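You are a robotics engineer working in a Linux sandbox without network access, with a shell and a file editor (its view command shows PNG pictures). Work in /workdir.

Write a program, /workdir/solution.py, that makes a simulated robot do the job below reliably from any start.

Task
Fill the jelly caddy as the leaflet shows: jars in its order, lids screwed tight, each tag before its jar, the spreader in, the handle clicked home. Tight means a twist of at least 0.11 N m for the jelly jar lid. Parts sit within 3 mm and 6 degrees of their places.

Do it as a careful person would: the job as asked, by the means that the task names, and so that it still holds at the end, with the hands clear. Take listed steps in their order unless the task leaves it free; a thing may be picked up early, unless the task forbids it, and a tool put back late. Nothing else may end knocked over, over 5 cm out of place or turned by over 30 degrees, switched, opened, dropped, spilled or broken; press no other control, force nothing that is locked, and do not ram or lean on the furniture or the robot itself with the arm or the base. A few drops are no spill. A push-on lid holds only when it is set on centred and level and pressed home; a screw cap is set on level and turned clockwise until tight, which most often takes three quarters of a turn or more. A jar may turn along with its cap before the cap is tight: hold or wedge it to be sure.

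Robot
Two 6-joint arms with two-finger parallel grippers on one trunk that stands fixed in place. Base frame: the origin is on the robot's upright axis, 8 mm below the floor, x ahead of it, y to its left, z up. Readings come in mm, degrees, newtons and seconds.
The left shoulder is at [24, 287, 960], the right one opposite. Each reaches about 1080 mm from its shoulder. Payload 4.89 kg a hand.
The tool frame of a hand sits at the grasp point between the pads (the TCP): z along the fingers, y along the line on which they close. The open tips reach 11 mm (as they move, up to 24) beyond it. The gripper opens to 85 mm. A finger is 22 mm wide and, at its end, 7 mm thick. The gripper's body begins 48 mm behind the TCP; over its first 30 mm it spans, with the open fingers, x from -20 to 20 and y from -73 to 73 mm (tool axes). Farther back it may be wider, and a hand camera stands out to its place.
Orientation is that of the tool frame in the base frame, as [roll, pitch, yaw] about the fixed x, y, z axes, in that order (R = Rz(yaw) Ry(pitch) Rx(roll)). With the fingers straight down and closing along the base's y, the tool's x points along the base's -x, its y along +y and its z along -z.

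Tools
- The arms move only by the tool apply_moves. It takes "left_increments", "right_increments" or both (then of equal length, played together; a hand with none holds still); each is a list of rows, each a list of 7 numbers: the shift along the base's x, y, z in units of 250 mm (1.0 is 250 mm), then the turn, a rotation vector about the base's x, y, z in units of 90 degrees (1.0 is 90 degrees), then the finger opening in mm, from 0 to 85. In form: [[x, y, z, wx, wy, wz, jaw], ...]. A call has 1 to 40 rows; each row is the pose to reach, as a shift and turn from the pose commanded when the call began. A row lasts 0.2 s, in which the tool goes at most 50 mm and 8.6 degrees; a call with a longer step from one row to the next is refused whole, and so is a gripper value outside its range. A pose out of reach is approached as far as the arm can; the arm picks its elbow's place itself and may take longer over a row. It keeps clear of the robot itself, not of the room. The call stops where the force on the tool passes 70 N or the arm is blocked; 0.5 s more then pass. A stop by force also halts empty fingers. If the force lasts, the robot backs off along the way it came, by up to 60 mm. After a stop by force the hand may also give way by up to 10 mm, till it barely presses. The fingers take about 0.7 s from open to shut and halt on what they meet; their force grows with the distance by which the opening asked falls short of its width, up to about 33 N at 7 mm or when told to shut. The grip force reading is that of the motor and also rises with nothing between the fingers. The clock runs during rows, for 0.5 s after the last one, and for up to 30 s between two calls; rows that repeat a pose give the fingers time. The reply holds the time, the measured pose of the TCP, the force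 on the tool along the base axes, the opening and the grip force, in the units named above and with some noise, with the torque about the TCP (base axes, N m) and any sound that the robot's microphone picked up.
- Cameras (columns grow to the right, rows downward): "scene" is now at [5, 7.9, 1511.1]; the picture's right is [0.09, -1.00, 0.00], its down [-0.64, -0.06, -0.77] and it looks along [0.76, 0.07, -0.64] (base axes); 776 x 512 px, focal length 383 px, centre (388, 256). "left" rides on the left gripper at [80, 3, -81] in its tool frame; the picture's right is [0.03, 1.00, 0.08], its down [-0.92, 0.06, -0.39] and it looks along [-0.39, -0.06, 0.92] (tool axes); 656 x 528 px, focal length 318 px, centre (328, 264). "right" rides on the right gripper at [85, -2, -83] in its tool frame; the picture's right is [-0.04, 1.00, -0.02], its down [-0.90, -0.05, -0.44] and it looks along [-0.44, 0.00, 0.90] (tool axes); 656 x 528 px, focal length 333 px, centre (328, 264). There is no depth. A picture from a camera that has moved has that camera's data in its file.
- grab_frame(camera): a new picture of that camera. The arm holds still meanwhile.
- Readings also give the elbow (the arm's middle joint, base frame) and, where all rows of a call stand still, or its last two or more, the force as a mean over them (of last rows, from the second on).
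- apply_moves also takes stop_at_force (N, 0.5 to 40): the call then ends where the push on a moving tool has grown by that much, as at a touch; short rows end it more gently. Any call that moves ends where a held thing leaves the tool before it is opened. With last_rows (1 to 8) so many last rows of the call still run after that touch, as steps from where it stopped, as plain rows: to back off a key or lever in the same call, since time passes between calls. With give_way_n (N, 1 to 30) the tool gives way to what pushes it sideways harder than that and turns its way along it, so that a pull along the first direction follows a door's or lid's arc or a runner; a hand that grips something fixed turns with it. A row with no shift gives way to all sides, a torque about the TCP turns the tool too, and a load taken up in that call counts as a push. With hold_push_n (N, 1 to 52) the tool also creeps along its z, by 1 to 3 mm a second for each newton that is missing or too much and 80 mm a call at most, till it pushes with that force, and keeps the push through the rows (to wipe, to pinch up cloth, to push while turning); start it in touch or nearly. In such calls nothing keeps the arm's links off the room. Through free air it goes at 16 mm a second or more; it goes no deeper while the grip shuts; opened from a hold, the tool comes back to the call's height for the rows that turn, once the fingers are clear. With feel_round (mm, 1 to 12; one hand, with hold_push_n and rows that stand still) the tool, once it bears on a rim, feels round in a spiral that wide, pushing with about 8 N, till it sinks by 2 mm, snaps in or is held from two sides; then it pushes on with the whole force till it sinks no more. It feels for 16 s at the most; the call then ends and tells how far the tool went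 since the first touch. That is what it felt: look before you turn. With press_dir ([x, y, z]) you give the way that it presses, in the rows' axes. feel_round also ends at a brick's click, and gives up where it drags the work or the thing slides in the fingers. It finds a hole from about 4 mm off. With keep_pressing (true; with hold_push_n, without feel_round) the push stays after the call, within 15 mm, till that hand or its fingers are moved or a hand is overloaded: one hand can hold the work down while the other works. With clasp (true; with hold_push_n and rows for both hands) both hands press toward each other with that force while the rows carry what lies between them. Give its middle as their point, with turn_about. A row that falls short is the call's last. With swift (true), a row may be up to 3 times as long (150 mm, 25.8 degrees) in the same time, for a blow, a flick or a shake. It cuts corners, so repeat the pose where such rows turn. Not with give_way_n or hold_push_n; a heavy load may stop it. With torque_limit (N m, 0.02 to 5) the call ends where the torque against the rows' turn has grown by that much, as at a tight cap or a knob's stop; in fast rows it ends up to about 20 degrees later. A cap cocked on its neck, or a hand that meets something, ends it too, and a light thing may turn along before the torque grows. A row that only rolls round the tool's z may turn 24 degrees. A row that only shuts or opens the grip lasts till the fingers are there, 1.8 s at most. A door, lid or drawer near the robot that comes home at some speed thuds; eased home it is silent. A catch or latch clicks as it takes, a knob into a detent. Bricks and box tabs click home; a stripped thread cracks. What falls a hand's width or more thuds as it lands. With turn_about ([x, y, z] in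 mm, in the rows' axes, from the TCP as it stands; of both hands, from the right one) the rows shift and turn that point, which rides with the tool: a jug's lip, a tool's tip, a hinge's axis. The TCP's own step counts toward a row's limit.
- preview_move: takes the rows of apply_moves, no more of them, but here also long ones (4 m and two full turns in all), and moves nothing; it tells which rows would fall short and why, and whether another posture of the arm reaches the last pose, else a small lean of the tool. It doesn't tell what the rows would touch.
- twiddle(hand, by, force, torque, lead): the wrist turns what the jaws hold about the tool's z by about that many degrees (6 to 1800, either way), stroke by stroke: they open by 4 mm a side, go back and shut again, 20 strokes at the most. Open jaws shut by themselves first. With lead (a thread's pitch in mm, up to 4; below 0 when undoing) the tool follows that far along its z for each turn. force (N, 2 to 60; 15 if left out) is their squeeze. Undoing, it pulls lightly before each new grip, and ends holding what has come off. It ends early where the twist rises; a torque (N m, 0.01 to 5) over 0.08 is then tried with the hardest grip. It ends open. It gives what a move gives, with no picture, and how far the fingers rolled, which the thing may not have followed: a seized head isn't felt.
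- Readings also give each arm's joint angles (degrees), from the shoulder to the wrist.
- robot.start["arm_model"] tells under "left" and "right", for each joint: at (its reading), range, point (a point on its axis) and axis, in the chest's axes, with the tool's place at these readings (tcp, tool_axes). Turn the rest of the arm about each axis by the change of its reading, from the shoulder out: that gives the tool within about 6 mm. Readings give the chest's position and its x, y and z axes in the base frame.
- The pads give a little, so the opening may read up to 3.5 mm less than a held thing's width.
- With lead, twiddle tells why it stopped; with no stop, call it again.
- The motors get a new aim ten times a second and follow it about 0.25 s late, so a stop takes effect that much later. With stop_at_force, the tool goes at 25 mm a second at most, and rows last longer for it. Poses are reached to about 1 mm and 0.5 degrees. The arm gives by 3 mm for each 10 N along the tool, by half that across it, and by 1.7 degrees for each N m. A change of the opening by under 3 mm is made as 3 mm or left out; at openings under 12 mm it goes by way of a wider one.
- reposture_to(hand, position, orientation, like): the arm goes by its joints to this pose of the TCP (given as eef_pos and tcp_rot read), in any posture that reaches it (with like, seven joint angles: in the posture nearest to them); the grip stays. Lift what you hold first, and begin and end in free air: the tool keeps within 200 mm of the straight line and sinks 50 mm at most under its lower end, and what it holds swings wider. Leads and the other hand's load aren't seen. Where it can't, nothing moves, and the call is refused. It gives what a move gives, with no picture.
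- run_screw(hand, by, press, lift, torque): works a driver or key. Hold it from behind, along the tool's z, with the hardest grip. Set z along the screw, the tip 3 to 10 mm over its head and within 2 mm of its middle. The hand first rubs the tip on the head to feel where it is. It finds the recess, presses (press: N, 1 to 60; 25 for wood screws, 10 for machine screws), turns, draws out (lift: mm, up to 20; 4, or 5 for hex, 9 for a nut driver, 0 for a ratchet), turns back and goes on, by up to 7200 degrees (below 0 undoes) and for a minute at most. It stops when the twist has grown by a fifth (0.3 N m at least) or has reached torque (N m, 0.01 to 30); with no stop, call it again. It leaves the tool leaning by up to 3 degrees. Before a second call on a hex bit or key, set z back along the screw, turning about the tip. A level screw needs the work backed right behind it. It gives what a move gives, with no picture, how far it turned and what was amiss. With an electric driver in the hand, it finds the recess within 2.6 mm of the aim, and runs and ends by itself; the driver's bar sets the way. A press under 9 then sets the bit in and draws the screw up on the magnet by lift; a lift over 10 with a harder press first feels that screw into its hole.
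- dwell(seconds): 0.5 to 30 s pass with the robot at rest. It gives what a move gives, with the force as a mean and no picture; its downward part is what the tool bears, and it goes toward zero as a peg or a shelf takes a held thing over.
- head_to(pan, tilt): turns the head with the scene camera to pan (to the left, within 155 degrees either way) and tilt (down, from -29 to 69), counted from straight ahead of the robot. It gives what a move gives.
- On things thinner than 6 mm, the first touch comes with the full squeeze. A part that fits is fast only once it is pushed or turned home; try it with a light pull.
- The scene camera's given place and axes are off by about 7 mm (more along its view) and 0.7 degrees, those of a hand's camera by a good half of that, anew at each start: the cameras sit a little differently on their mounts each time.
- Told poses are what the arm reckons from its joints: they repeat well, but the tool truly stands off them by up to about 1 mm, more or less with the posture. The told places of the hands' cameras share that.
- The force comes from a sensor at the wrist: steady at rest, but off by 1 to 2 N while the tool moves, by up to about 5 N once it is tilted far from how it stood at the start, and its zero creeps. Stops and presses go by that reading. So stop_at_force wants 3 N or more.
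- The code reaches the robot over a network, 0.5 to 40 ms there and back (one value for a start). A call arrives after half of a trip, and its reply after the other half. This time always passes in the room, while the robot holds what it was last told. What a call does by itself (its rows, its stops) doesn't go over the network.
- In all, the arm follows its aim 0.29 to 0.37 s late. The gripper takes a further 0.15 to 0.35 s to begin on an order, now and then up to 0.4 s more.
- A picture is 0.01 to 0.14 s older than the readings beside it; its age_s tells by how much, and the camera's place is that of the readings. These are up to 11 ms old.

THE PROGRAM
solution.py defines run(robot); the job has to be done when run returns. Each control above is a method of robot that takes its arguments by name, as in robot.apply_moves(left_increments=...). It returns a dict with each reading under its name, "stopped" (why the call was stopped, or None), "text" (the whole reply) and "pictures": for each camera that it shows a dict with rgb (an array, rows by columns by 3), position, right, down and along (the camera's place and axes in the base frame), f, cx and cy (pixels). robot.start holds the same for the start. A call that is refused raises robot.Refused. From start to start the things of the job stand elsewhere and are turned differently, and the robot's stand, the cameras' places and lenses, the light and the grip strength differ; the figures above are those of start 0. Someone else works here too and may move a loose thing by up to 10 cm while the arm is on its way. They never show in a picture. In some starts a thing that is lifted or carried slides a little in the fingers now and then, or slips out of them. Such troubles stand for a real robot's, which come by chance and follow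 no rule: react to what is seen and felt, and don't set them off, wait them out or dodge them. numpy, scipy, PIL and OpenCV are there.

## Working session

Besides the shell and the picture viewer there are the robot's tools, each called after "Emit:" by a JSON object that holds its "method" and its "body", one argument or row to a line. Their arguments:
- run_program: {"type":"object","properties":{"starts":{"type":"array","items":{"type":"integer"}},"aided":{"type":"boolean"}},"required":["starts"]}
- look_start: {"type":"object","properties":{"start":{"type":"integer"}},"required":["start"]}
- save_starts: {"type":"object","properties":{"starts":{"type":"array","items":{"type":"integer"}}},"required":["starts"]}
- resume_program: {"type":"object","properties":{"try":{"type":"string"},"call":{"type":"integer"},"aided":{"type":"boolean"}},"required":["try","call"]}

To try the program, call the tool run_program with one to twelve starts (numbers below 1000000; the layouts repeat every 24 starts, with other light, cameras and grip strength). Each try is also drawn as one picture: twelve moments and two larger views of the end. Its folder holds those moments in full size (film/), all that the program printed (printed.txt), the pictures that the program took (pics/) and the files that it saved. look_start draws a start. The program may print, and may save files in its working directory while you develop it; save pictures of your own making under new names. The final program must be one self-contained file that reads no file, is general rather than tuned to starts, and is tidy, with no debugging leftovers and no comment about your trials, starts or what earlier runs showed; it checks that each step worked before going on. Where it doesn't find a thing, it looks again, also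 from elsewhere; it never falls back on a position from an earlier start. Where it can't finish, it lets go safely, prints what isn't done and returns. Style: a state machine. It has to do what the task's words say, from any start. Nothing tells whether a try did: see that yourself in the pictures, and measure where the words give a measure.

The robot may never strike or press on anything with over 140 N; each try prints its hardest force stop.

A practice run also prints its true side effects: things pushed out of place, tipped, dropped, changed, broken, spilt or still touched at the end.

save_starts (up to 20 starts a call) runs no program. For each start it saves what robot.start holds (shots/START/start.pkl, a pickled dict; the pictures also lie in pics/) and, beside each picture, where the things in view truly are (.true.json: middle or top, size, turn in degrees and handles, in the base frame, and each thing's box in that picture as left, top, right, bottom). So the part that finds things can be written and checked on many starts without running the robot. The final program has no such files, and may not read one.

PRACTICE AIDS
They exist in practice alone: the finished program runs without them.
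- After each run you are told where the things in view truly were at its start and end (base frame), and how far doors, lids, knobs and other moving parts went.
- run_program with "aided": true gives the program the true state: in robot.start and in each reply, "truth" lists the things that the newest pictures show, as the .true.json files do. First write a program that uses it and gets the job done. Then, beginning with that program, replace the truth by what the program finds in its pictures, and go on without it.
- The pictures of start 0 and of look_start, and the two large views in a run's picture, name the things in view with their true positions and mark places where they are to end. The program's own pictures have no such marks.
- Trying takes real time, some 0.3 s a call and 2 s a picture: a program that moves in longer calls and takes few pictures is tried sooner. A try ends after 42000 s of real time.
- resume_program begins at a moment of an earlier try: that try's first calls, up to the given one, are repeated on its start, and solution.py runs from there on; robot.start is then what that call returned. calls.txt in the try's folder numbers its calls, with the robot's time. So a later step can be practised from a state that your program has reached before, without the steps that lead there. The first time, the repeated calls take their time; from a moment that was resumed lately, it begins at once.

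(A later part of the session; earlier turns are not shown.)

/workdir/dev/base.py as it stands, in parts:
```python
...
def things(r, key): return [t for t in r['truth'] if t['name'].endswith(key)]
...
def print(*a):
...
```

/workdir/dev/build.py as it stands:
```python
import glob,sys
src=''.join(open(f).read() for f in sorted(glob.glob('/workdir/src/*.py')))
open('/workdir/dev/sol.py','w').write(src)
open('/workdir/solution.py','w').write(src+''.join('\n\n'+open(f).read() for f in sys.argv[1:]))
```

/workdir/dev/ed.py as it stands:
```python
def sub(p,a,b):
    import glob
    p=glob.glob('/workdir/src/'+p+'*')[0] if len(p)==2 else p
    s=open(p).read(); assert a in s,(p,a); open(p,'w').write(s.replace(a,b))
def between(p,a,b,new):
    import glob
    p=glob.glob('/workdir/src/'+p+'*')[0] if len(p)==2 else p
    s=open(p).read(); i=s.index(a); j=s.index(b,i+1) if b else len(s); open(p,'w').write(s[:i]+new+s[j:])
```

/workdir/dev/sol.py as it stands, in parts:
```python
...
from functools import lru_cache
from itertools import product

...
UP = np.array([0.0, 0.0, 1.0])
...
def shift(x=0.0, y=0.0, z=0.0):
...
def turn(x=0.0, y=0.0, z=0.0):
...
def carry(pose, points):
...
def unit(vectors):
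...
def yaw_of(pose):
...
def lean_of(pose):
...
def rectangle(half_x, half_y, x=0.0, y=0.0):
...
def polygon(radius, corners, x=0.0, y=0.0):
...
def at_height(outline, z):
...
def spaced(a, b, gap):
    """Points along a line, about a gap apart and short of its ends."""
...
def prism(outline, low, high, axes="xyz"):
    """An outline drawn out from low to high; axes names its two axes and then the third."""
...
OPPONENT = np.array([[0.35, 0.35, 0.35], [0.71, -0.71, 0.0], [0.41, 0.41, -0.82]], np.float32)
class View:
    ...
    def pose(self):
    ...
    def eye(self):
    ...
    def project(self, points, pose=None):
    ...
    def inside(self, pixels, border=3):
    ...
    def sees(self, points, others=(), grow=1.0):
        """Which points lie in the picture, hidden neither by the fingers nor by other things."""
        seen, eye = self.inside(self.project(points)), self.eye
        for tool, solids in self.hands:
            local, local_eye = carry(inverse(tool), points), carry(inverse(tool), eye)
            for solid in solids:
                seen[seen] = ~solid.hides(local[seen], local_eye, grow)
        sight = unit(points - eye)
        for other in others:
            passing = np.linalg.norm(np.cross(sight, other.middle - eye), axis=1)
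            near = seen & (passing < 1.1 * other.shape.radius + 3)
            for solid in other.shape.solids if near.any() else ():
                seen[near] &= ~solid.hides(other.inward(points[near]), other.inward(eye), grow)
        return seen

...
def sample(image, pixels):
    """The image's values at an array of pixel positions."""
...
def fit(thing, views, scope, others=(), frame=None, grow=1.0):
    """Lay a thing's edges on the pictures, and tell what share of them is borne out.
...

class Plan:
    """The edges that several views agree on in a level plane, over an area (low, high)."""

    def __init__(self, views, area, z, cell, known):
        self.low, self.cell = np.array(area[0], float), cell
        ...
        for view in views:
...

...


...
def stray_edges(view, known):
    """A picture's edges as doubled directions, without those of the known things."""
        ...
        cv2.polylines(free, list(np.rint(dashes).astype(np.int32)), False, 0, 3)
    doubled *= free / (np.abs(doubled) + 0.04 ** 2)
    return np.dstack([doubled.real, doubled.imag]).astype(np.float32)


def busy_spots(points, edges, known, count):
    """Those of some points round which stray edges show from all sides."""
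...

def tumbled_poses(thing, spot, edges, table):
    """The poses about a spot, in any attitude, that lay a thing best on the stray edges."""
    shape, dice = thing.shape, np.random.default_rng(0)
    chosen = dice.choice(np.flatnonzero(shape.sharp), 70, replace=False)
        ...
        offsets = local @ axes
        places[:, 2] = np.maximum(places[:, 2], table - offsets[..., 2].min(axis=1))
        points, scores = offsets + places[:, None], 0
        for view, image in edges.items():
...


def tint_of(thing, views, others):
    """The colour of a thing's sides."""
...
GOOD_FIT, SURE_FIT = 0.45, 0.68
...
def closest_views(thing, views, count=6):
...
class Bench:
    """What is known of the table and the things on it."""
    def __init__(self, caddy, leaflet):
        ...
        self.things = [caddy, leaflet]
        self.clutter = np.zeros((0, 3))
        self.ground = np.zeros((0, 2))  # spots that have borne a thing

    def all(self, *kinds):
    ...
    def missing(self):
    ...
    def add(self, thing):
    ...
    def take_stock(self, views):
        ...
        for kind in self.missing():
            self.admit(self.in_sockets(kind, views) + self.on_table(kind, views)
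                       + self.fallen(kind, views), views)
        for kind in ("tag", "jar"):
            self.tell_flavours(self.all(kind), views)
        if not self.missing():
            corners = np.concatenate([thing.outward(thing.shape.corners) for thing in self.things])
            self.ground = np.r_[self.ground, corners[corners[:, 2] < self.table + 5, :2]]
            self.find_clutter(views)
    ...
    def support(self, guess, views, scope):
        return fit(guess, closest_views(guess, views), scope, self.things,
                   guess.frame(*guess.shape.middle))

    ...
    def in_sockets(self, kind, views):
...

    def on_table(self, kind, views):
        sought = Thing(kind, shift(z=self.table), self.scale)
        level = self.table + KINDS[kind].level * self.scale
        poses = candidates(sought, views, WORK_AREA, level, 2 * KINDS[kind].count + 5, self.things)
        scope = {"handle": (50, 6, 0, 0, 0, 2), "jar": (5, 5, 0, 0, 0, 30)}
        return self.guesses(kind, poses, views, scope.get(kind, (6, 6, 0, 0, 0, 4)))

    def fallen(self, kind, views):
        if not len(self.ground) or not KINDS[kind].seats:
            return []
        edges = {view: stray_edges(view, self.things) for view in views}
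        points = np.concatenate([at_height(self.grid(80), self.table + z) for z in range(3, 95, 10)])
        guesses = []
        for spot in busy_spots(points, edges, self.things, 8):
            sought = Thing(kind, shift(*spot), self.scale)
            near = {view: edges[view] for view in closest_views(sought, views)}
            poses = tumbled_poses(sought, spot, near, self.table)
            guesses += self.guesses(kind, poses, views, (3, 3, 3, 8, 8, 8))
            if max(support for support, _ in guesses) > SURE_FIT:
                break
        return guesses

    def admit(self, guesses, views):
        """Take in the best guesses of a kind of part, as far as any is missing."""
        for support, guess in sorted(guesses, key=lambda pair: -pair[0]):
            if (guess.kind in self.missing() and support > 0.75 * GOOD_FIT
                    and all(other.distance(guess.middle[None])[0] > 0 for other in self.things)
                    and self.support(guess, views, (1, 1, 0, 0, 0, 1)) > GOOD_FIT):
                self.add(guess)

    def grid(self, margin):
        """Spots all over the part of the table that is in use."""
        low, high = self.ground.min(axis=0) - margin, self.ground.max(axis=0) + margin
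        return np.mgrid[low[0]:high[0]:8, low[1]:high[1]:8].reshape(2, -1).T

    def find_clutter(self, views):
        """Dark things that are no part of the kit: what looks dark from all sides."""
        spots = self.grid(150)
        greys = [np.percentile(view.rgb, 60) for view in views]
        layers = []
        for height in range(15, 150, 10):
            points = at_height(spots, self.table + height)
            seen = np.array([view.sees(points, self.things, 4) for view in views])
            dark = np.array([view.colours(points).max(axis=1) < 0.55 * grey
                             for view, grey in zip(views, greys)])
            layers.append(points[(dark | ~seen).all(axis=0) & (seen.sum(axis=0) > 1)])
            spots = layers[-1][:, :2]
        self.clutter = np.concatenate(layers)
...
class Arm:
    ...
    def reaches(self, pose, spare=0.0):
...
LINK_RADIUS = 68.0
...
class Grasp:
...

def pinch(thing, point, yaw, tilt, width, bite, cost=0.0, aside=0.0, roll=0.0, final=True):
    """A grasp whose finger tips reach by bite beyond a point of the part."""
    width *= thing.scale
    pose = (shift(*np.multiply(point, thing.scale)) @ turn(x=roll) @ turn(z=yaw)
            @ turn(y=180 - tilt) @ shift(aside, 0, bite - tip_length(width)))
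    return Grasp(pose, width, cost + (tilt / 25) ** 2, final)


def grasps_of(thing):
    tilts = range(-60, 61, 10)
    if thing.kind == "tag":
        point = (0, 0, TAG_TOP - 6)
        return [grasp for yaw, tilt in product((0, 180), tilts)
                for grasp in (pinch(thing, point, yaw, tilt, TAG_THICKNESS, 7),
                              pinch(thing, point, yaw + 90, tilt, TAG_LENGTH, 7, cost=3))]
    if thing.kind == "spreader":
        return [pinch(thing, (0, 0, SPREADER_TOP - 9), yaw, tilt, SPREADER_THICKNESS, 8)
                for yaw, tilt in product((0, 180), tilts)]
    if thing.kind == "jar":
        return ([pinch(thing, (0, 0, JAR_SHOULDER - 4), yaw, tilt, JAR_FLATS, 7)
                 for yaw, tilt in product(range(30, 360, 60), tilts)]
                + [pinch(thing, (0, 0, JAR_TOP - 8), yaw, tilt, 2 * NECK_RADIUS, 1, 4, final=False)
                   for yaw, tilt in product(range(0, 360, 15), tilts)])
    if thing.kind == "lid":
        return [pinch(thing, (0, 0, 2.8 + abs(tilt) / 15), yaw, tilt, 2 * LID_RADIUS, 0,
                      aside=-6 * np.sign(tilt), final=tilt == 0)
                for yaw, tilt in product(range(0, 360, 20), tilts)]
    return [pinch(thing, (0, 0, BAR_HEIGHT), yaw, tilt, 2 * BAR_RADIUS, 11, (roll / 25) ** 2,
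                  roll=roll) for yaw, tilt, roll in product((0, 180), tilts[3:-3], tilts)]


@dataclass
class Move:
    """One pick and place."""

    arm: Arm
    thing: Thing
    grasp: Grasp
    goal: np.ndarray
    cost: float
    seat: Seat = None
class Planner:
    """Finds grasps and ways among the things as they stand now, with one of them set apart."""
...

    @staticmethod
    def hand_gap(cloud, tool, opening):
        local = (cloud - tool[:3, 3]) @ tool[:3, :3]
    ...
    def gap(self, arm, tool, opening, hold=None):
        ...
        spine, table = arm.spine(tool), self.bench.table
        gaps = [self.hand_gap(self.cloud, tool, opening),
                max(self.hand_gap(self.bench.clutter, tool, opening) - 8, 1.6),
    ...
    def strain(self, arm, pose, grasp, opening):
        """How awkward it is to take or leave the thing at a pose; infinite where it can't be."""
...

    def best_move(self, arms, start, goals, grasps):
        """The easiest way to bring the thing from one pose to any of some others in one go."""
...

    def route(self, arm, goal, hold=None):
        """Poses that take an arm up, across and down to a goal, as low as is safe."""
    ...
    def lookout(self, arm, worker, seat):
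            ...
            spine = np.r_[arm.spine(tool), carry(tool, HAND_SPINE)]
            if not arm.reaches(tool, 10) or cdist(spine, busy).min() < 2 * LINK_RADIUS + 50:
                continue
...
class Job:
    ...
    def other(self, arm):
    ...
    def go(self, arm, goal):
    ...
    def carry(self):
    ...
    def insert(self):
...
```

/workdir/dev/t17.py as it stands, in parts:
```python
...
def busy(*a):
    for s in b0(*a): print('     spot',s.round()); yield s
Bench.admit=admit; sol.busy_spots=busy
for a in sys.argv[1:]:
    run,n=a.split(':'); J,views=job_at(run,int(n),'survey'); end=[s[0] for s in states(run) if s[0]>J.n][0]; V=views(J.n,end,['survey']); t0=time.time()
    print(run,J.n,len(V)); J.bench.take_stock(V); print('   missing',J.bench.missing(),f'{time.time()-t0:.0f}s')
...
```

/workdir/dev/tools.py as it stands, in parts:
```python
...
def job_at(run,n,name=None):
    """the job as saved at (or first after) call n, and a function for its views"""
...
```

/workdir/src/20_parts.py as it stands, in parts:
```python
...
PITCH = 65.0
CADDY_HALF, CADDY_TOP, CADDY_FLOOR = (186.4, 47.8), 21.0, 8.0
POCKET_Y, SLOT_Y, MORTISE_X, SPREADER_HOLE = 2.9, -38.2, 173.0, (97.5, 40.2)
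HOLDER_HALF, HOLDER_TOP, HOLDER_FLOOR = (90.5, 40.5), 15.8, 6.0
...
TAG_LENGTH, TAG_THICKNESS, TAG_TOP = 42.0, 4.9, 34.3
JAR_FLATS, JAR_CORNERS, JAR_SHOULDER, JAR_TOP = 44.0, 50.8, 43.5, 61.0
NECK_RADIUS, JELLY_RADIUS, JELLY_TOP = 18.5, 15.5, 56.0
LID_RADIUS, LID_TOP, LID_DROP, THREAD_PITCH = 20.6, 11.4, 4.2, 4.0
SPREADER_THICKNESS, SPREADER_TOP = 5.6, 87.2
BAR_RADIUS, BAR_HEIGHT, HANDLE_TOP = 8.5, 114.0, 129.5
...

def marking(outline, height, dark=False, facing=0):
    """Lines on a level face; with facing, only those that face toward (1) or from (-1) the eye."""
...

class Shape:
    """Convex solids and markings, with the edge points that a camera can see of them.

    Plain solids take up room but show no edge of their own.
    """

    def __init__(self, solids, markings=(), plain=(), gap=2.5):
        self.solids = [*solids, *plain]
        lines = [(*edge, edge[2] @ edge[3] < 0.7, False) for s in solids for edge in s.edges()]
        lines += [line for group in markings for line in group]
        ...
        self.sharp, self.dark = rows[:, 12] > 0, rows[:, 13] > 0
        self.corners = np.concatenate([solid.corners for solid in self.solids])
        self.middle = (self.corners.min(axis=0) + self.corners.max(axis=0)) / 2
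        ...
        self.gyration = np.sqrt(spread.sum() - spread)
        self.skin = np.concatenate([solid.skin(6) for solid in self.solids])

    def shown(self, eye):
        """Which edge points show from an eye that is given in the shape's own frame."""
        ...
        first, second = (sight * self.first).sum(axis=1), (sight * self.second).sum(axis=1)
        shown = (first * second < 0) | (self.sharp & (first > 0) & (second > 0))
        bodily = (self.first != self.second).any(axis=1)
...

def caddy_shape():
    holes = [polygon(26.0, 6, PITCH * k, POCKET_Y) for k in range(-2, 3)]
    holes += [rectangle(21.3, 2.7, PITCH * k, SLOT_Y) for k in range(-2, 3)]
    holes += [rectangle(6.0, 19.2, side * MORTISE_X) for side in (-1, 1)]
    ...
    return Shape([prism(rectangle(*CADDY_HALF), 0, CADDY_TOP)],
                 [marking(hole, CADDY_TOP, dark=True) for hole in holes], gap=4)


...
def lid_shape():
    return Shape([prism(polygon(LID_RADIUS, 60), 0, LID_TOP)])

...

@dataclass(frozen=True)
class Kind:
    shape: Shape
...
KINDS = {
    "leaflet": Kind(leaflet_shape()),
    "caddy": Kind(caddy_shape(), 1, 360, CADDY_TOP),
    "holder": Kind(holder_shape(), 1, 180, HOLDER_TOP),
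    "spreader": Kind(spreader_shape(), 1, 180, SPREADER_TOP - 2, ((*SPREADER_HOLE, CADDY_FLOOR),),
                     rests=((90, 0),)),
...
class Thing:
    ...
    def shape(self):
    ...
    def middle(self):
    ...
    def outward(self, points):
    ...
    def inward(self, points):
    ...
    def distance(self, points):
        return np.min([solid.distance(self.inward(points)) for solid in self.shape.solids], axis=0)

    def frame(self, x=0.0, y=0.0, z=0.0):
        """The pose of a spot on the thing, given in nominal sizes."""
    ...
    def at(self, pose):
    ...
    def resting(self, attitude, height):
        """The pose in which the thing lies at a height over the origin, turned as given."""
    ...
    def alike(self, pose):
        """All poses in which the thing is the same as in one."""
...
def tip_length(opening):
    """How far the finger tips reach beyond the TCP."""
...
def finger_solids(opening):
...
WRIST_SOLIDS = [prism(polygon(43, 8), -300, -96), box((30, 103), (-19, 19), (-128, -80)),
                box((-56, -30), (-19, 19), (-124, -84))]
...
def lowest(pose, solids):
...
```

View /workdir/v/a.png

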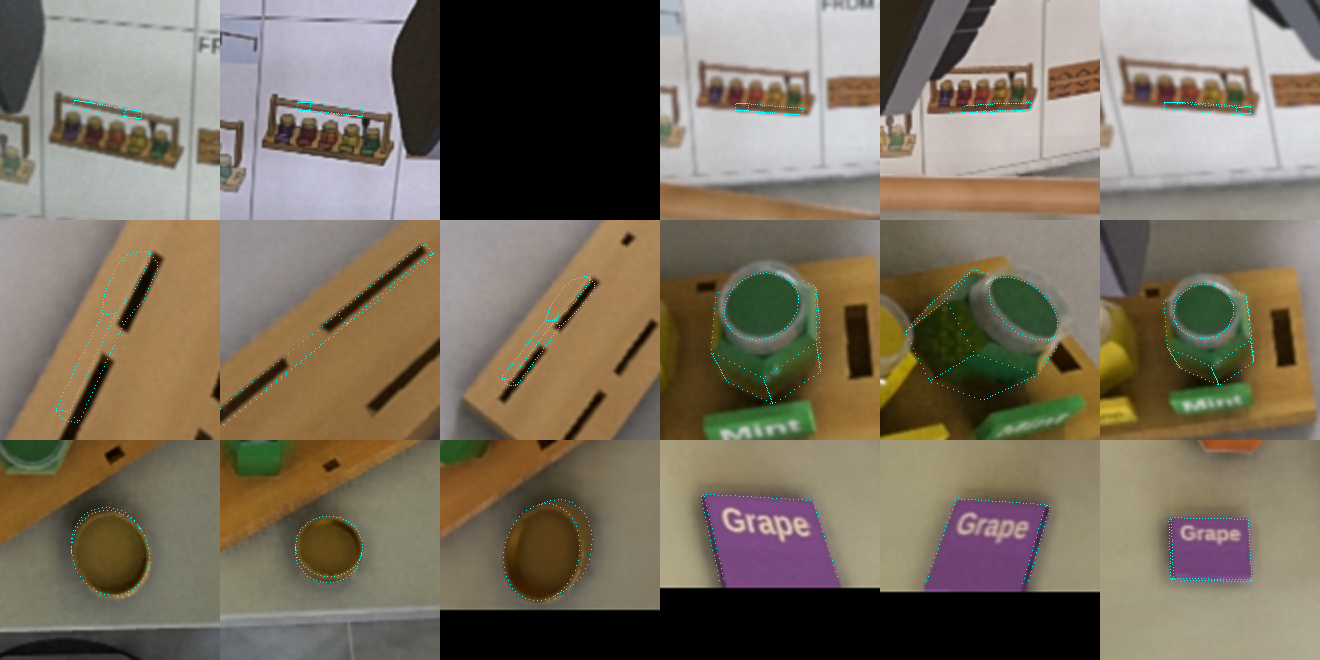

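```bash
cd /workdir && cat > /tmp/e.py <<'EOF'
import sys; sys.path.insert(0,'dev')
from ed import *
sub('20','''    Plain solids take up room but show no edge of their own.
    """

    def __init__(self, solids, markings=(), plain=(), gap=2.5):
        self.solids = [*solids, *plain]''','''    Plain solids take up room but show no edge of their own; hollows are open at the top.
    """

    def __init__(self, solids, markings=(), plain=(), hollows=(), gap=2.5):
        self.solids, self.hollows = [*solids, *plain], hollows''')
sub('20','''        self.skin = np.concatenate([solid.skin(6) for solid in self.solids])
''','''        skin = np.concatenate([solid.skin(6) for solid in (*self.solids, *hollows)])
        self.skin = skin[self.distance(skin) < 0.1]

    def distance(self, points):
        outside = np.min([solid.distance(points) for solid in self.solids], axis=0)
        return np.max([outside, *(-hollow.distance(points) for hollow in self.hollows)], axis=0)

    def hides(self, points, eye, grow):
        hidden = np.any([solid.hides(points, eye, grow) for solid in self.solids], axis=0)
        for hollow in self.hollows:
            rise = (self.corners[:, 2].max() - points[:, 2:]) / (eye[2] - points[:, 2:])
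            mouth = points + rise * (eye - points)
            hidden &= np.maximum(hollow.distance(points), hollow.distance(mouth)) > -1
        return hidden
''')
sub('20','''    holes = [polygon(26.0, 6, PITCH * k, POCKET_Y) for k in range(-2, 3)]
    holes += [rectangle(21.3''','''    pockets = [polygon(26.0, 6, PITCH * k, POCKET_Y) for k in range(-2, 3)]
    holes = pockets + [rectangle(21.3''')
sub('20','for hole in holes], gap=4)','''for hole in holes],
                 hollows=[prism(pocket, CADDY_FLOOR, 2 * CADDY_TOP) for pocket in pockets], gap=4)''')
sub('20','''        return np.min([solid.distance(self.inward(points)) for solid in self.shape.solids], axis=0)
''','''        return self.shape.distance(self.inward(points))

    def hides(self, points, eye, grow=0.0):
        return self.shape.hides(self.inward(points), self.inward(eye), grow)
''')
between('30','            for solid in other.shape.solids if near.any()','        return seen','''            if near.any():
                seen[near] = ~other.hides(points[near], eye, grow)
''')
sub('40','''def tumbled_poses(thing, spot, edges, table):
    """The poses about a spot, in any attitude, that lay a thing best on the stray edges."""
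''','''def tumbled_poses(thing, spot, edges, floor):
    """The poses about a spot, in any attitude, that lay a thing best on the stray edges.

    floor tells the height of what lies under some points.
    """
    cells = np.moveaxis(np.indices((241, 241))[::-1], 0, 2) - 120
    heights = floor((cells + spot[:2]).reshape(-1, 2)).reshape(241, 241).astype(np.float32)
    heights = cv2.erode(heights, np.ones((3, 3)))
''')
sub('40','''        places[:, 2] = np.maximum(places[:, 2], table - offsets[..., 2].min(axis=1))
''','''        under = sample(heights, (offsets + places[:, None] - spot + 120)[..., :2])
        places[:, 2] = np.maximum(places[:, 2], (under - offsets[..., 2]).max(axis=1) - 1)
''')
sub('40','''def tint_of(''','''def unevenness(thing, points, normal, views, others):
    """How much the colour varies over some points of one of a thing's faces."""
    points, normal, spreads = thing.outward(points), thing.pose[:3, :3] @ normal, []
    for view in views:
        seen = view.sees(points, [other for other in others if other is not thing])
        if unit(view.eye - thing.middle) @ normal > 0.25 and seen.mean() > 0.6:
            colours = np.log(view.colours(points[seen]) + 25) @ OPPONENT.T
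            spreads.append(np.linalg.norm(colours.std(axis=0)))
    return spreads


def upside_down(thing, views, others):
    """Whether a tag's lettering or a lid's plain top is at the end that is taken for its foot."""
    def mean_over(*faces):
        spreads = sum((unevenness(thing, *face, views, others) for face in faces), [])
        return np.median(spreads) if spreads else PLAIN

    if thing.kind == "tag":
        bands = [np.mgrid[-14:15:2, 0:1, z:z + 8].reshape(3, -1).T for z in (4, TAG_TOP - 11)]
        sides = np.array([(0, 1, 0), (0, -1, 0)])
        foot, top = (mean_over(*((band + side * TAG_THICKNESS / 2, side) for side in sides))
                     for band in bands)
        return foot > top
    if thing.kind == "lid":
        disc = np.concatenate([polygon(radius, 30) for radius in (9, 13, 16)])
        return mean_over((at_height(disc, LID_TOP), UP)) > mean_over((at_height(disc, 0), -UP))
    return False


def tint_of(''')
sub('40','''class Plan:''','''PLAIN = 0.06  # a face is plain if its colour varies by less


class Plan:''')
between('45','    def fallen','    def grid','''    def fallen(self, kind, views):
        """Guesses of a part that may lie anyhow, on the table or on other things."""
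        edges = {view: stray_edges(view, self.things) for view in views}
        points = np.concatenate([at_height(self.grid(80), self.table + z) for z in range(3, 95, 10)])
        points, guesses = points[self.leaflet.distance(points) > 35], []
        for spot in busy_spots(points, edges, self.things, 14):
            sought = Thing(kind, shift(*spot), self.scale)
            near = {view: edges[view] for view in closest_views(sought, views)}
            poses = tumbled_poses(sought, spot, near, self.floor)
            for support, guess in self.guesses(kind, poses, views, (3, 3, 3, 8, 8, 8)):
                if abs(self.clearance(guess)) < 3:
                    guesses.append((support - 0.04, guess))
                    guesses += self.guesses(kind, [self.settled(guess)], views, (2, 2, 0, 0, 0, 3))
            if any(support > SURE_FIT for support, _ in guesses):
                break
        return [(support, guess) for support, guess in guesses if abs(self.clearance(guess)) < 3]

    def floor(self, spots):
        """The height of the table, the tag holder or the caddy at some spots."""
        heights = np.zeros(len(spots))
        for host, top in product(self.all("caddy", "holder"), (CADDY_FLOOR, HOLDER_TOP, CADDY_TOP)):
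            heights[host.distance(at_height(spots, self.table + (top - 1) * self.scale)) < 0] = top
        return self.table + heights * self.scale

    def clearance(self, guess):
        """How far a thing is from touching anything; below zero where it cuts into something."""
        skin = guess.skin
        return min(skin[:, 2].min() - self.table, *(other.distance(skin).min() for other in self.things))

    def settled(self, guess):
        """The pose in which a thing lies flat on its lowest face."""
        normals = guess.shape.solids[0].planes[:, :3] @ guess.pose[:3, :3].T
        lowest_face = normals[normals[:, 2].argmin()]
        angle = np.degrees(np.arccos(min(-lowest_face[2], 1)))
        attitude = turn(*(angle * unit(np.cross(UP, lowest_face)))) @ guess.pose
        return shift(*guess.middle[:2]) @ guess.resting(attitude, self.floor(guess.skin[:, :2]).max())

    def admit(self, guesses, views):
        """Take in the best guesses of a kind of part, as far as any is missing."""
        for support, guess in sorted(guesses, key=lambda pair: -pair[0]):
            rivals = [other for other in self.things if other is not self.caddy]
            if (guess.kind in self.missing() and support > 0.75 * GOOD_FIT
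                    and all(other.distance(guess.middle[None])[0] > 0 for other in rivals)
                    and self.support(guess, views, (1, 1, 0, 0, 0, 1)) > GOOD_FIT):
                if self.stocked and upside_down(guess, closest_views(guess, views, 8), self.things):
                    guess.pose = guess.frame(z=2 * guess.shape.middle[2]) @ turn(x=180)
                self.add(guess)

''')
sub('45','''            self.admit(self.in_sockets(kind, views) + self.on_table(kind, views)
                       + self.fallen(kind, views), views)
''','''            guesses = self.in_sockets(kind, views) + self.on_table(kind, views)
            if self.stocked and kind == "handle":
                guesses += self.on_table(kind, views, -93) + self.on_table(kind, views, 93)
            elif self.stocked and kind != "holder":
                guesses += self.fallen(kind, views)
            self.admit(guesses, views)
''')
sub('45','''        if not self.missing():
            corners''','''        if not self.missing():
            self.stocked = True
            corners''')
sub('45','''        self.clutter = np.zeros((0, 3))
''','''        self.stocked = False  # whether the whole kit has been seen once
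        self.clutter = np.zeros((0, 3))
''')
sub('45','''    def on_table(self, kind, views):
        sought = Thing(kind, shift(z=self.table), self.scale)
        level = self.table + KINDS[kind].level * self.scale
''','''    def on_table(self, kind, views, lean=0.0):
        sought = Thing(kind, shift(z=self.table), self.scale)
        if lean:
            sought.pose = sought.resting(turn(x=lean), self.table)
        level = sought.outward((0, 0, KINDS[kind].level))[2]
''')
sub('45','''        return fit(guess, closest_views(guess, views), scope, self.things,
                   guess.frame(*guess.shape.middle))''','''        return fit(guess, closest_views(guess, views), scope, self.things,
                   shift(*guess.middle) @ turn(z=yaw_of(guess.pose)))''')
sub('45','''        return self.guesses(kind, poses, views, scope.get(kind, (6, 6, 0, 0, 0, 4)))
''','''        guesses = self.guesses(kind, poses, views, scope.get(kind, (6, 6, 0, 0, 0, 4)))
        return [(support, guess) for support, guess in guesses if self.clearance(guess) > -3]
''')
sub('dev/t17.py',"t0=time.time()","t0=time.time(); J.bench.stocked=len(J.bench.ground)>0")
sub('dev/t17.py',"print('     spot',s.round())","print(s.round().astype(int),end='')")
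sub('dev/t17.py',"Bench.admit=admit;","""c0=Bench.confirm
def confirm(self,t,views):
    print(f'{t.kind[0]}{fit(t.at(t.pose),closest_views(t,views),(2,2,2,.5,.5,1),[o for o in self.things if o is not t]):.2f}',end=' '); return c0(self,t,views)
u0=sol.unevenness
def un(*a):
    r=u0(*a); print('u',np.round(r,2),end=' '); return r
Bench.confirm=confirm; sol.unevenness=un; Bench.admit=admit;""")
EOF
python3 /tmp/e.py && python3 dev/build.py && export OMP_NUM_THREADS=1 && (python3 dev/t17.py 011_start3:0 011_start7:0 011_start4:660 011_start5:585 011_start6:545 011_start9:480 > /tmp/b 2>&1 & python3 dev/t17.py 011_start32:68 011_start1:71 011_start2:484 011_start2:231 011_start10:350 011_start24:200; cp v/a.png v/b.png; wait; cat /tmp/b)
cat > dev/x.py <<'EOF'
from tools import *
disc = at_height(np.concatenate([polygon(radius, 30) for radius in (9, 13, 16)]),LID_TOP); out=[]
for s in (1,2,4,5,6,9,10,11,24,32):
    J,views=job_at(f'011_start{s}',0,'choose'); V=views(0,J.n,['survey'])
    out+=[np.median(unevenness(t,disc,UP,closest_views(t,V,8),J.bench.things)) for t in J.bench.all('lid')]
print(np.sort(out)[[0,10,25,-5,-4,-3,-2,-1]]*100)
EOF
python3 dev/x.py
```

```text
011_start32 69 12
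[ 779 -113  749][771  15 749][755 135 749][763  79 749][ 795 -169  749]u [] u [0.2  0.17 0.18 0.17 0.11] u [] u [0.01 0.02 0.01 0.01 0.02]    tag ['0.70'] | others ['0.39@[791. 153. 751.]', '0.37@[808. -39. 751.]']
     -> [ 788. -149.  748.] 89
   missing [] 27s
011_start1 72 12
[1071 -103  801][679 -71 741]u [0.22 0.19 0.26 0.22 0.18] u [] u [0.02 0.02 0.01 0.01 0.02] u []    tag ['0.75'] | others ['0.62@[1085.  -84.  777.]', '0.60@[1084.  -83.  778.]']
     -> [664. -71. 743.] 90
   missing [] 19s
011_start2 485 12
t0.69 t0.79 t0.76 t0.81 t0.79 j0.57 j0.58 j0.57 j0.54 j0.55 l0.71 l0.73 l0.75 l0.73 l0.67 [ 729 -235  743][ 769 -267  743][1057   85  813]   spreader ['0.71'] | others ['0.45@[1240.  457.  765.]', '0.45@[1210.  450.  765.]']
     -> [1070.   79.  814.] 67
   missing [] 20s
011_start2 232 12
t0.73 t0.76 t0.72 t0.74 t0.78 j0.71 j0.75 j0.71 [809 -11 763][841 -11 733]   jar ['0.70'] | others ['0.43@[828. -10. 752.]', '0.41@[824. -11. 772.]']
     -> [826. -10. 763.] 9
   missing [] 18s
011_start10 351 12
t0.88 t0.82 t0.84 t0.83 t0.84 j0.75 j0.76 j0.73 j0.72 j0.60 l0.74 [963  87 794][555  39 724]u [] u [0.13 0.12 0.13 0.11]    lid ['0.72'] | others ['0.75@[ 571. -469.  726.]', '0.55@[ 728. -140.  785.]']
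     -> [539.  37. 725.] 174
   missing [] 17s
011_start24 219 12
t0.68 t0.71 t0.77 t0.51 [ 813 -170  757][ 829 -146  737][797 286 737]u [] u [0.23 0.2  0.18 0.18 0.16] u [] u [0.01 0.01 0.01 0.01 0.01]    tag ['0.84'] | others ['0.48@[786. 135. 759.]', '0.45@[867.  91. 751.]']
     -> [783. 277. 736.] 90
   missing [] 21s
011_start3 35 12
   holder ['0.75'] | others ['0.43@[ 700. -416.  728.]', '0.20@[856. -93. 728.]']
   spreader ['0.73'] | others ['0.44@[ 680. -425.  769.]', '0.34@[ 685. -536.  769.]']
   tag ['0.80', '0.80', '0.79', '0.75', '0.74'] | others ['0.44@[707. -79. 745.]', '0.43@[ 696. -270.  745.]']
   handle ['0.78'] | others ['0.22@[1149.  249.  783.]', '0.22@[1166.  415.  783.]']
   jar ['0.75', '0.71', '0.71', '0.68', '0.66'] | others ['0.22@[ 759. -612.  750.]', '0.21@[ 905. -404.  750.]']
   lid ['0.84', '0.83', '0.79', '0.76', '0.75'] | others ['0.36@[669. 831. 725.]', '0.35@[892. 430. 725.]']
   missing [] 23s
011_start7 35 12
   holder ['0.72'] | others ['0.41@[ 747. -439.  729.]']
   spreader ['0.75'] | others ['0.40@[ 723. -431.  772.]', '0.38@[753. 160. 766.]']
   tag ['0.82', '0.72', '0.71', '0.67', '0.61'] | others ['0.35@[ 786. -112.  747.]', '0.34@[1254.  259.  739.]']
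   handle ['0.73'] | others ['0.29@[1116.  392.  788.]', '0.25@[1114.  346.  788.]']
   jar ['0.69', '0.66', '0.66', '0.65', '0.65'] | others ['0.24@[ 934. -553.  753.]', '0.22@[ 655. -553.  753.]']
   lid ['0.81', '0.79', '0.74', '0.74', '0.73'] | others ['0.33@[ 832. -111.  727.]', '0.23@[815. 666. 727.]']
   missing [] 26s
011_start4 660 12
t0.80 t0.75 t0.71 t0.78 t0.75 j0.49 j0.50 j0.54 j0.57 j0.53 l0.73 l0.68 l0.72 l0.68 l0.68 s0.69 h0.79    missing [] 7s
Traceback (most recent call last):
  File "/workdir/dev/t17.py", line 20, in <module>
    run,n=a.split(':'); J,views=job_at(run,int(n),'survey'); end=[s[0] for s in states(run) if s[0]>J.n][0]; V=views(J.n,end,['survey']); t0=time.time(); J.bench.stocked=len(J.bench.ground)>0
                                ~~~~~~^^^^^^^^^^^^^^^^^^^^^
  File "/workdir/dev/tools.py", line 75, in job_at
    s=[s for s in states(run) if s[0]>=n and name in(None,s[1])][0]; J=pickle.loads(zlib.decompress(s[2])); J.n=s[0]
      ~~~~~~~~~~~~~~~~~~~~~~~~~~~~~~~~~~~~~~~~~~~~~~~~~~~~~~~~~~^^^
IndexError: list index out of range
[1.09 1.82 2.78 4.56 4.65 6.43 6.96 7.29]
```

View /workdir/v/b.png

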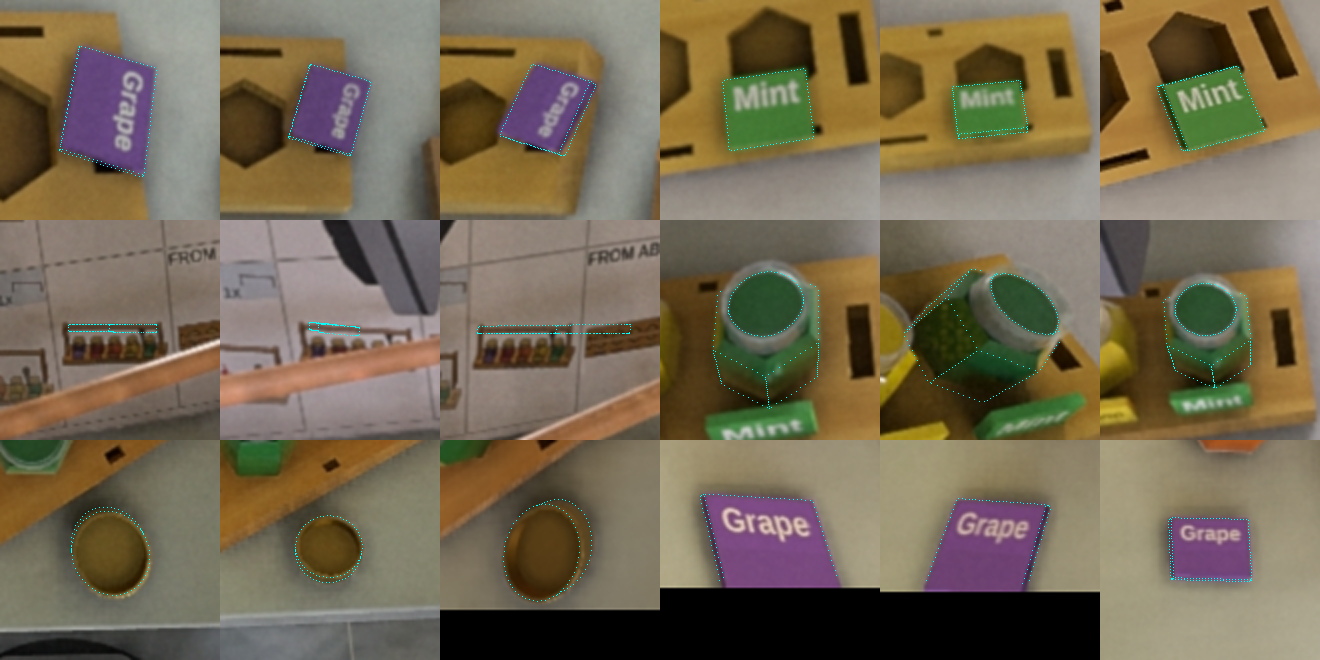

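```bash
cd /workdir && cat runs/011_start{1,2,4,5,6,9,10,11,32}/out.txt | awk '/^  [A-Z_]+ @/{st=$1} /fit the/{for(i=1;i<=NF;i++) if($i ~ /^n=/){k=st" "$(i-1); a[k]=a[k]" "$(i+1)}} END{for(k in a) print k, a[k]}' | python3 -c "
import sys
for l in sorted(sys.stdin):
    w=l.split(); v=sorted(map(float,w[2:])); print(w[:2],len(v),v[:4],v[len(v)//2])"
cat > /tmp/e.py <<'EOF'
import sys; sys.path.insert(0,'dev')
from ed import *
between('20','def marking','class Shape','''def marking(outline, height, dark=False, facing=0, normal=UP):
    """Lines on a level face; with facing, only those that face toward (1) or from (-1) the eye."""
    ring = at_height(outline, height)
    return [(a, b, normal, facing * np.cross(unit(b - a), UP) if facing else normal, True, dark, False)
            for a, b in zip(ring, np.roll(ring, -1, axis=0))]


''')
between('20','        lines = [(*edge, edge[2]','        self.corners = np.conc','''        lines = [(*edge, edge[2] @ edge[3] < 0.7, False, True)
                 for solid in solids for edge in solid.edges()]
        lines += [line for group in markings for line in group]
        rows = np.array([[*point, *unit(b - a), *first, *second, *flags]
                         for a, b, first, second, *flags in lines for point in spaced(a, b, gap)])
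        self.points, self.tangents, self.first, self.second = np.split(rows[:, :12], 4, axis=1)
        self.sharp, self.dark, self.bodily = rows[:, 12:].T > 0
''')
between('20','        shown = (first * second < 0) | (self.sharp','def caddy_shape','''        shown = (self.bodily & (first * second < 0)) | (self.sharp & (first > 0) & (second > 0))
        for solid in self.solids:
            chosen = shown & self.bodily
            shown[chosen] = ~solid.hides(self.points[chosen], eye, -0.05)
        return shown


''')
sub('20','''    return Shape([prism(polygon(LID_RADIUS, 60), 0, LID_TOP)])''','''    inside = polygon(LID_RADIUS - 1.3, 60)
    return Shape([prism(polygon(LID_RADIUS, 60), 0, LID_TOP)],
                 [marking(inside, 0, facing=1, normal=-UP),
                  marking(inside, LID_TOP - 1.5, facing=-1, normal=-UP)])''')
sub('40','''            spreads.append(np.linalg.norm(colours.std(axis=0)))''','''            ramps = np.c_[view.project(points[seen]), np.ones(len(colours))]
            colours -= ramps @ np.linalg.lstsq(ramps, colours, rcond=None)[0]
            spreads.append(np.linalg.norm(colours.std(axis=0)))''')
sub('40','''    doubled *= free /''','''        if thing.kind == "leaflet":
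            pixels = view.project(thing.skin)
            pixels = pixels[view.inside(pixels, -20)].astype(np.int32)
            if len(pixels) > 2:
                cv2.fillConvexPoly(free, cv2.convexHull(pixels), 0)
    doubled *= free /''')
sub('45','''        points, guesses = points[self.leaflet.distance(points) > 35], []
''','''        guesses = []
''')
sub('45','''        return min(skin[:, 2].min() - self.table, *(other.distance(skin).min() for other in self.things))''','''        gaps = [other.distance(skin).min() for other in self.things if other is not self.leaflet]
        return min(skin[:, 2].min() - self.table, *gaps)''')
sub('45','''@ turn(x=180)
''','''@ turn(x=180)
                    self.support(guess, views, (1, 1, 0, 0, 0, 1))
''')
# ---- planner
between('60','def pinch','@dataclass\nclass Move','''def pinch(thing, point, yaw, tilt, width, bite, cost=0.0, aside=0.0, roll=0.0, final=True):
    """A grasp whose finger tips reach by bite beyond a point of the part."""
    width *= thing.scale
    pose = (shift(*np.multiply(point, thing.scale)) @ turn(x=roll) @ turn(z=yaw)
            @ turn(y=180 - tilt) @ shift(aside, 0, bite - tip_length(width)))
    return Grasp(pose, width, cost + slant(thing.pose @ pose), final)


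def slant(tool):
    """The cost of holding the fingers other than straight down."""
    return ((180 - lean_of(tool)) / 35) ** 2


def upright_grasps(thing):
    tilts = range(-60, 61, 10)
    if thing.kind == "tag":
        point = (0, 0, TAG_TOP - 6)
        return [grasp for yaw, tilt in product((0, 180), tilts)
                for grasp in (pinch(thing, point, yaw, tilt, TAG_THICKNESS, 7),
                              pinch(thing, point, yaw + 90, tilt, TAG_LENGTH, 7, cost=3))]
    if thing.kind == "spreader":
        return [pinch(thing, (0, 0, SPREADER_TOP - 9), yaw, tilt, SPREADER_THICKNESS, 8)
                for yaw, tilt in product((0, 180), tilts)]
    if thing.kind == "jar":
        return ([pinch(thing, (0, 0, JAR_SHOULDER - 4), yaw, tilt, JAR_FLATS, 7)
                 for yaw, tilt in product(range(30, 360, 60), tilts)]
                + [pinch(thing, (0, 0, JAR_TOP - 8), yaw, tilt, 2 * NECK_RADIUS, 1, 4, final=False)
                   for yaw, tilt in product(range(0, 360, 15), tilts)])
    if thing.kind == "lid":
        return [pinch(thing, (0, 0, 2.8 + abs(tilt) / 15), yaw, tilt, 2 * LID_RADIUS, 0,
                      aside=-6 * np.sign(tilt), final=tilt == 0)
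                for yaw, tilt in product(range(0, 360, 20), tilts)]
    return [pinch(thing, (0, 0, BAR_HEIGHT), yaw, tilt, 2 * BAR_RADIUS, 11, roll=roll)
            for yaw, tilt, roll in product((0, 180), tilts[3:-3], tilts)]


# Where a part that lies anyhow can be pinched: the headings and the roll of the closing line,
# the width, the points, and whether the pads' very corners will do.
PINCHES = {
    "tag": [((0, 180), 0, TAG_THICKNESS, list(product((-14, 0, 14), [0], (7, 28))), False),
            ((90, 270), 0, TAG_LENGTH, [(0, 0, z) for z in (8, 19, 26)], True),
            ((0, 180), 90, TAG_TOP, [(x, 0, TAG_TOP / 2) for x in (-12, 0, 12)], True)],
    "spreader": [((0, 180), 0, SPREADER_THICKNESS, [(0, 0, z) for z in (10, 45, 78)], False),
                 ((90, 270), 0, 9.4, [(0, 0, z) for z in (12, 32)], True),
                 ((90, 270), 0, 22.0, [(0, 0, 74)], True)],
    "jar": [(range(30, 360, 60), 0, JAR_FLATS, [(0, 0, z) for z in (12, 34)], False),
            (range(0, 360, 15), 0, 2 * NECK_RADIUS, [(0, 0, JAR_TOP - 4)], False)],
    "lid": [(range(0, 360, 20), 0, 2 * LID_RADIUS, [(0, 0, z) for z in (3, LID_TOP - 3)], True)],
}


def all_round_grasps(thing):
    angles = range(-180, 180, 15)
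    if thing.kind == "handle":
        return [pinch(thing, (0, 0, BAR_HEIGHT), yaw, tilt, 2 * BAR_RADIUS, 5, roll=roll)
                for yaw, tilt, roll in product((0, 180), (-20, 0, 20), angles)]
    grasps, skin = [], thing.shape.skin * thing.scale
    for yaws, roll, width, points, corners in PINCHES[thing.kind]:
        holds = [(0, 6, 0)] + corners * [(0, 1.1, 1), (-9.9, 1.1, 2), (9.9, 1.1, 2)]
        for yaw, tilt, point, (aside, bite, cost) in product(yaws, angles, points, holds):
            grasp = pinch(thing, point, yaw, tilt, width, bite, cost, aside, roll)
            if (lean_of(thing.pose @ grasp.pose) > 100
                    and hand_gap(skin, grasp.pose, grasp.width + 3) > 0):
                clear = lowest(grasp.pose, finger_solids(round(width))) > KINDS[thing.kind].depth + 2
                grasp.final = clear and thing.kind != "lid" and width != 2 * NECK_RADIUS
                grasps.append(grasp)
    return grasps


def grasps_of(thing):
    grasps = upright_grasps(thing) if lean_of(thing.pose) < 15 else all_round_grasps(thing)
    return sorted(grasps, key=lambda grasp: grasp.cost)


def hand_gap(cloud, tool, opening):
    """How near the hand comes to any of some points (30 at most)."""
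    local = (cloud - tool[:3, 3]) @ tool[:3, :3]
    gap = 30.0
    for solids, middle, half, slack in ((finger_solids(round(opening)), -35, (45, 100, 90), 0),
                                        (WRIST_SOLIDS, -180, (135, 80, 135), 8)):
        near = local[(np.abs(local - middle * UP) < half).all(axis=1)]
        gap = min(gap, *(solid.distance(near).min(initial=99) - slack for solid in solids))
    return gap


''')
between('60','    @staticmethod\n    def hand_gap','    def gap','')
sub('60','self.hand_gap(','hand_gap(')
between('60','    def best_move','    def route','''    def takers(self, arms):
        """The grasps by which the thing can be taken where it is."""
        return (grasp for grasp in grasps_of(self.thing) if any(
            np.isfinite(self.strain(arm, self.thing.pose, grasp, grasp.opening)) for arm in arms))

    def best_move(self, arms, start, goals, grasps):
        """The easiest way to bring the thing from one pose to any of some others in one go."""
        best, bound = None, np.inf
        for grasp, arm in product(grasps, arms):
            within = [goal for goal in goals if lean_of(goal @ grasp.pose) > 85
                      and grasp.cost + slant(goal @ grasp.pose) + 1 < bound
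                      and arm.reaches(goal @ grasp.pose)]
            taking = grasp.cost + self.strain(arm, start, grasp, grasp.opening) if within else np.inf
            for goal in within if taking < bound else ():
                cost = taking + slant(goal @ grasp.pose) + self.strain(arm, goal, grasp, grasp.release)
                if cost < bound:
                    best, bound = Move(arm, self.thing, grasp, goal, cost), cost
        return best

    def free_spots(self, arms, rest):
        """Some places for the thing on the bare table, the roomiest and handiest first."""
        bench, thing, places = self.bench, self.thing, []
        ground = prism(bench.ground, -1e4, 1e4)
        obstacles = KDTree(np.r_[self.cloud, bench.clutter][:, :2])
        resting = thing.resting(turn(*rest), bench.table)
        outline = thing.shape.skin[::len(thing.shape.skin) // 60 + 1] * thing.scale
        yaws = range(0, 360, 45) if any(rest) else range(0, KINDS[thing.kind].symmetry, 30)
        for spot, yaw in product(bench.grid(0, 35), yaws):
            pose = shift(*spot) @ turn(z=yaw) @ resting
            points = carry(pose, outline)
            room = obstacles.query(points[:, :2])[0].min()
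            if room > 25 and ground.distance(points).max() < 10:
                spans = cdist([pose[:3, 3]], [arm.base for arm in arms])
                places.append((2 * spans.mean() - 6 * min(room, 80), pose))
        return [pose for _, pose in sorted(places, key=lambda place: place[0])[:300:5]]

    def seat_poses(self, seat):
        """The poses in which the thing can be seated; a lid needs room for the hand to turn."""
        poses = self.thing.alike(self.bench.caddy.frame(*seat.spot))
        if seat.kind == "lid":
            grasp = grasps_of(self.thing.at(poses[0]))[0]
            if min(hand_gap(self.cloud, pose @ grasp.pose, grasp.release) for pose in poses) < 1.5:
                return []
        return poses

    def move_to_seat(self, arms, seat, start=None):
        thing = self.thing if start is None else self.thing.at(start)
        grasps = [grasp for grasp in grasps_of(thing) if grasp.final]
        move = self.best_move(arms, thing.pose, self.seat_poses(seat), grasps)
        if move:
            move.seat = seat
        return move

    def move_to_stopover(self, arms, seat, suits=lambda pose: True):
        """A move to a spot on the table from which the thing's seat is easier to reach."""
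        grasps, moves = list(self.takers(arms)), []
        rests = KINDS[seat.kind].rests[:1 if lean_of(self.thing.pose) < 15 else None]
        for rest in rests if grasps else ():
            firsts = (self.best_move(arms, self.thing.pose, self.thing.alike(spot), grasps)
                      for spot in self.free_spots(arms, rest))
            for first in islice((move for move in firsts if move and suits(move.goal)), 4):
                second = self.move_to_seat(arms, seat, first.goal)
                first.cost += second.cost if second else 60 + lean_of(first.goal) + 20 * first.goal[0, 2]
                moves.append(first)
        return min(moves, key=lambda move: move.cost, default=None)

    def unhindered(self, arms, seat):
        """Whether the hand can get at the thing, and at its seat."""
        goals = self.seat_poses(seat)[:1]
        return any(self.takers(arms)) and any(
            grasp.final and np.isfinite(self.strain(arm, goal, grasp, grasp.release))
            for goal in goals for grasp, arm in product(grasps_of(self.thing.at(goal)), arms))

    def move_aside(self, arms, seat, wanted, its_seat):
        """A move that takes the thing out of a wanted part's way, if it is in the way."""
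        def frees(pose):
            home, self.thing.pose = self.thing.pose, pose
            planner = Planner(self.bench, wanted)
            self.thing.pose = home
            return planner.unhindered(arms, its_seat)

        return self.move_to_stopover(arms, seat, frees) if frees(shift(z=-1000)) else None

    def place_to_leave(self, arm, grasp):
        """A pose on the table at which the thing can be left with the grasp that holds it."""
        goals = (goal for rest in KINDS[self.thing.kind].rests
                 for spot in self.free_spots([arm], rest) for goal in self.thing.alike(spot))
        return next((goal for goal in goals
                     if np.isfinite(self.strain(arm, goal, grasp, grasp.release))), None)

''')
between('60','            hidden = np.any([solid.hides','            merit =','''            hidden = np.any([other.hides(foot, eye) for other in self.bench.things], axis=0)
''')
sub('60','2 * LINK_RADIUS + 50','2 * LINK_RADIUS + 75')
sub('10','from itertools import product','from itertools import islice, product')
sub('45','def grid(self, margin):','def grid(self, margin, gap=8):')
sub('45','np.mgrid[low[0]:high[0]:8, low[1]:high[1]:8].reshape(2, -1).T\n\n','np.mgrid[low[0]:high[0]:gap, low[1]:high[1]:gap].reshape(2, -1).T\n\n')
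EOF
python3 /tmp/e.py && python3 dev/build.py && export OMP_NUM_THREADS=1 && (python3 dev/x.py & python3 dev/t17.py 011_start2:484 011_start10:350; wait)
```

```text
['ALIGN', 'caddy'] 255 [0.59, 0.61, 0.7, 0.71] 0.85
['ALIGN', 'handle'] 4 [0.77, 0.79, 0.81, 0.83] 0.81
['ALIGN', 'jar'] 31 [0.6, 0.62, 0.63, 0.64] 0.68
['ALIGN', 'lid'] 47 [0.69, 0.69, 0.69, 0.7] 0.77
['ALIGN', 'spreader'] 4 [0.82, 0.85, 0.85, 0.87] 0.85
['ALIGN', 'tag'] 36 [0.71, 0.73, 0.73, 0.76] 0.84
['APPROACH', 'handle'] 8 [0.75, 0.75, 0.77, 0.78] 0.79
['APPROACH', 'jar'] 37 [0.1, 0.52, 0.55, 0.57] 0.66
['APPROACH', 'lid'] 48 [0.36, 0.39, 0.41, 0.41] 0.75
['APPROACH', 'spreader'] 5 [0.56, 0.82, 0.82, 0.82] 0.82
['APPROACH', 'tag'] 37 [0.55, 0.66, 0.71, 0.71] 0.79
['LET_GO', 'handle'] 8 [0.77, 0.77, 0.79, 0.81] 0.81
['LET_GO', 'jar'] 29 [0.61, 0.65, 0.67, 0.67] 0.73
['LET_GO', 'lid'] 34 [0.22, 0.64, 0.67, 0.67] 0.77
['LET_GO', 'spreader'] 4 [0.69, 0.74, 0.75, 0.83] 0.75
['LET_GO', 'tag'] 34 [0.59, 0.62, 0.65, 0.66] 0.8
['READ_LEAFLET', 'leaflet'] 36 [0.58, 0.58, 0.6, 0.6] 0.7
['SET_DOWN', 'handle'] 4 [0.8, 0.82, 0.82, 0.84] 0.82
['SET_DOWN', 'lid'] 4 [0.79, 0.81, 0.81, 0.82] 0.81Traceback (most recent call last):
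  File "/workdir/dev/x.py", line 1, in <module>
    from tools import *
  File "/workdir/dev/tools.py", line 3, in <module>
    from sol import *
  File "/workdir/dev/sol.py", line 293, in <module>
    "leaflet": Kind(leaflet_shape()),
                    ~~~~~~~~~~~~~^^
  File "/workdir/dev/sol.py", line 273, in leaflet_shape
    return Shape([board], [[(*carry(LEAFLET_FACE, rule), normal, normal, True, False)
                            for rule in rules]], gap=10)
  File "/workdir/dev/sol.py", line 183, in __init__
    rows = np.array([[*point, *unit(b - a), *first, *second, *flags]
                     for a, b, first, second, *flags in lines for point in spaced(a, b, gap)])
ValueError: setting an array element with a sequence. The requested array has an inhomogeneous shape after 1 dimensions. The detected shape was (542,) + inhomogeneous part.
Traceback (most recent call last):
  File "/workdir/dev/t17.py", line 2, in <module>
    from tools import *
  File "/workdir/dev/tools.py", line 3, in <module>
    from sol import *
  File "/workdir/dev/sol.py", line 293, in <module>
    "leaflet": Kind(leaflet_shape()),
                    ~~~~~~~~~~~~~^^
  File "/workdir/dev/sol.py", line 273, in leaflet_shape
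    return Shape([board], [[(*carry(LEAFLET_FACE, rule), normal, normal, True, False)
  File "/workdir/dev/sol.py", line 183, in __init__
    rows = np.array([[*point, *unit(b - a), *first, *second, *flags]
ValueError: setting an array element with a sequence. The requested array has an inhomogeneous shape after 1 dimensions. The detected shape was (542,) + inhomogeneous part.
```

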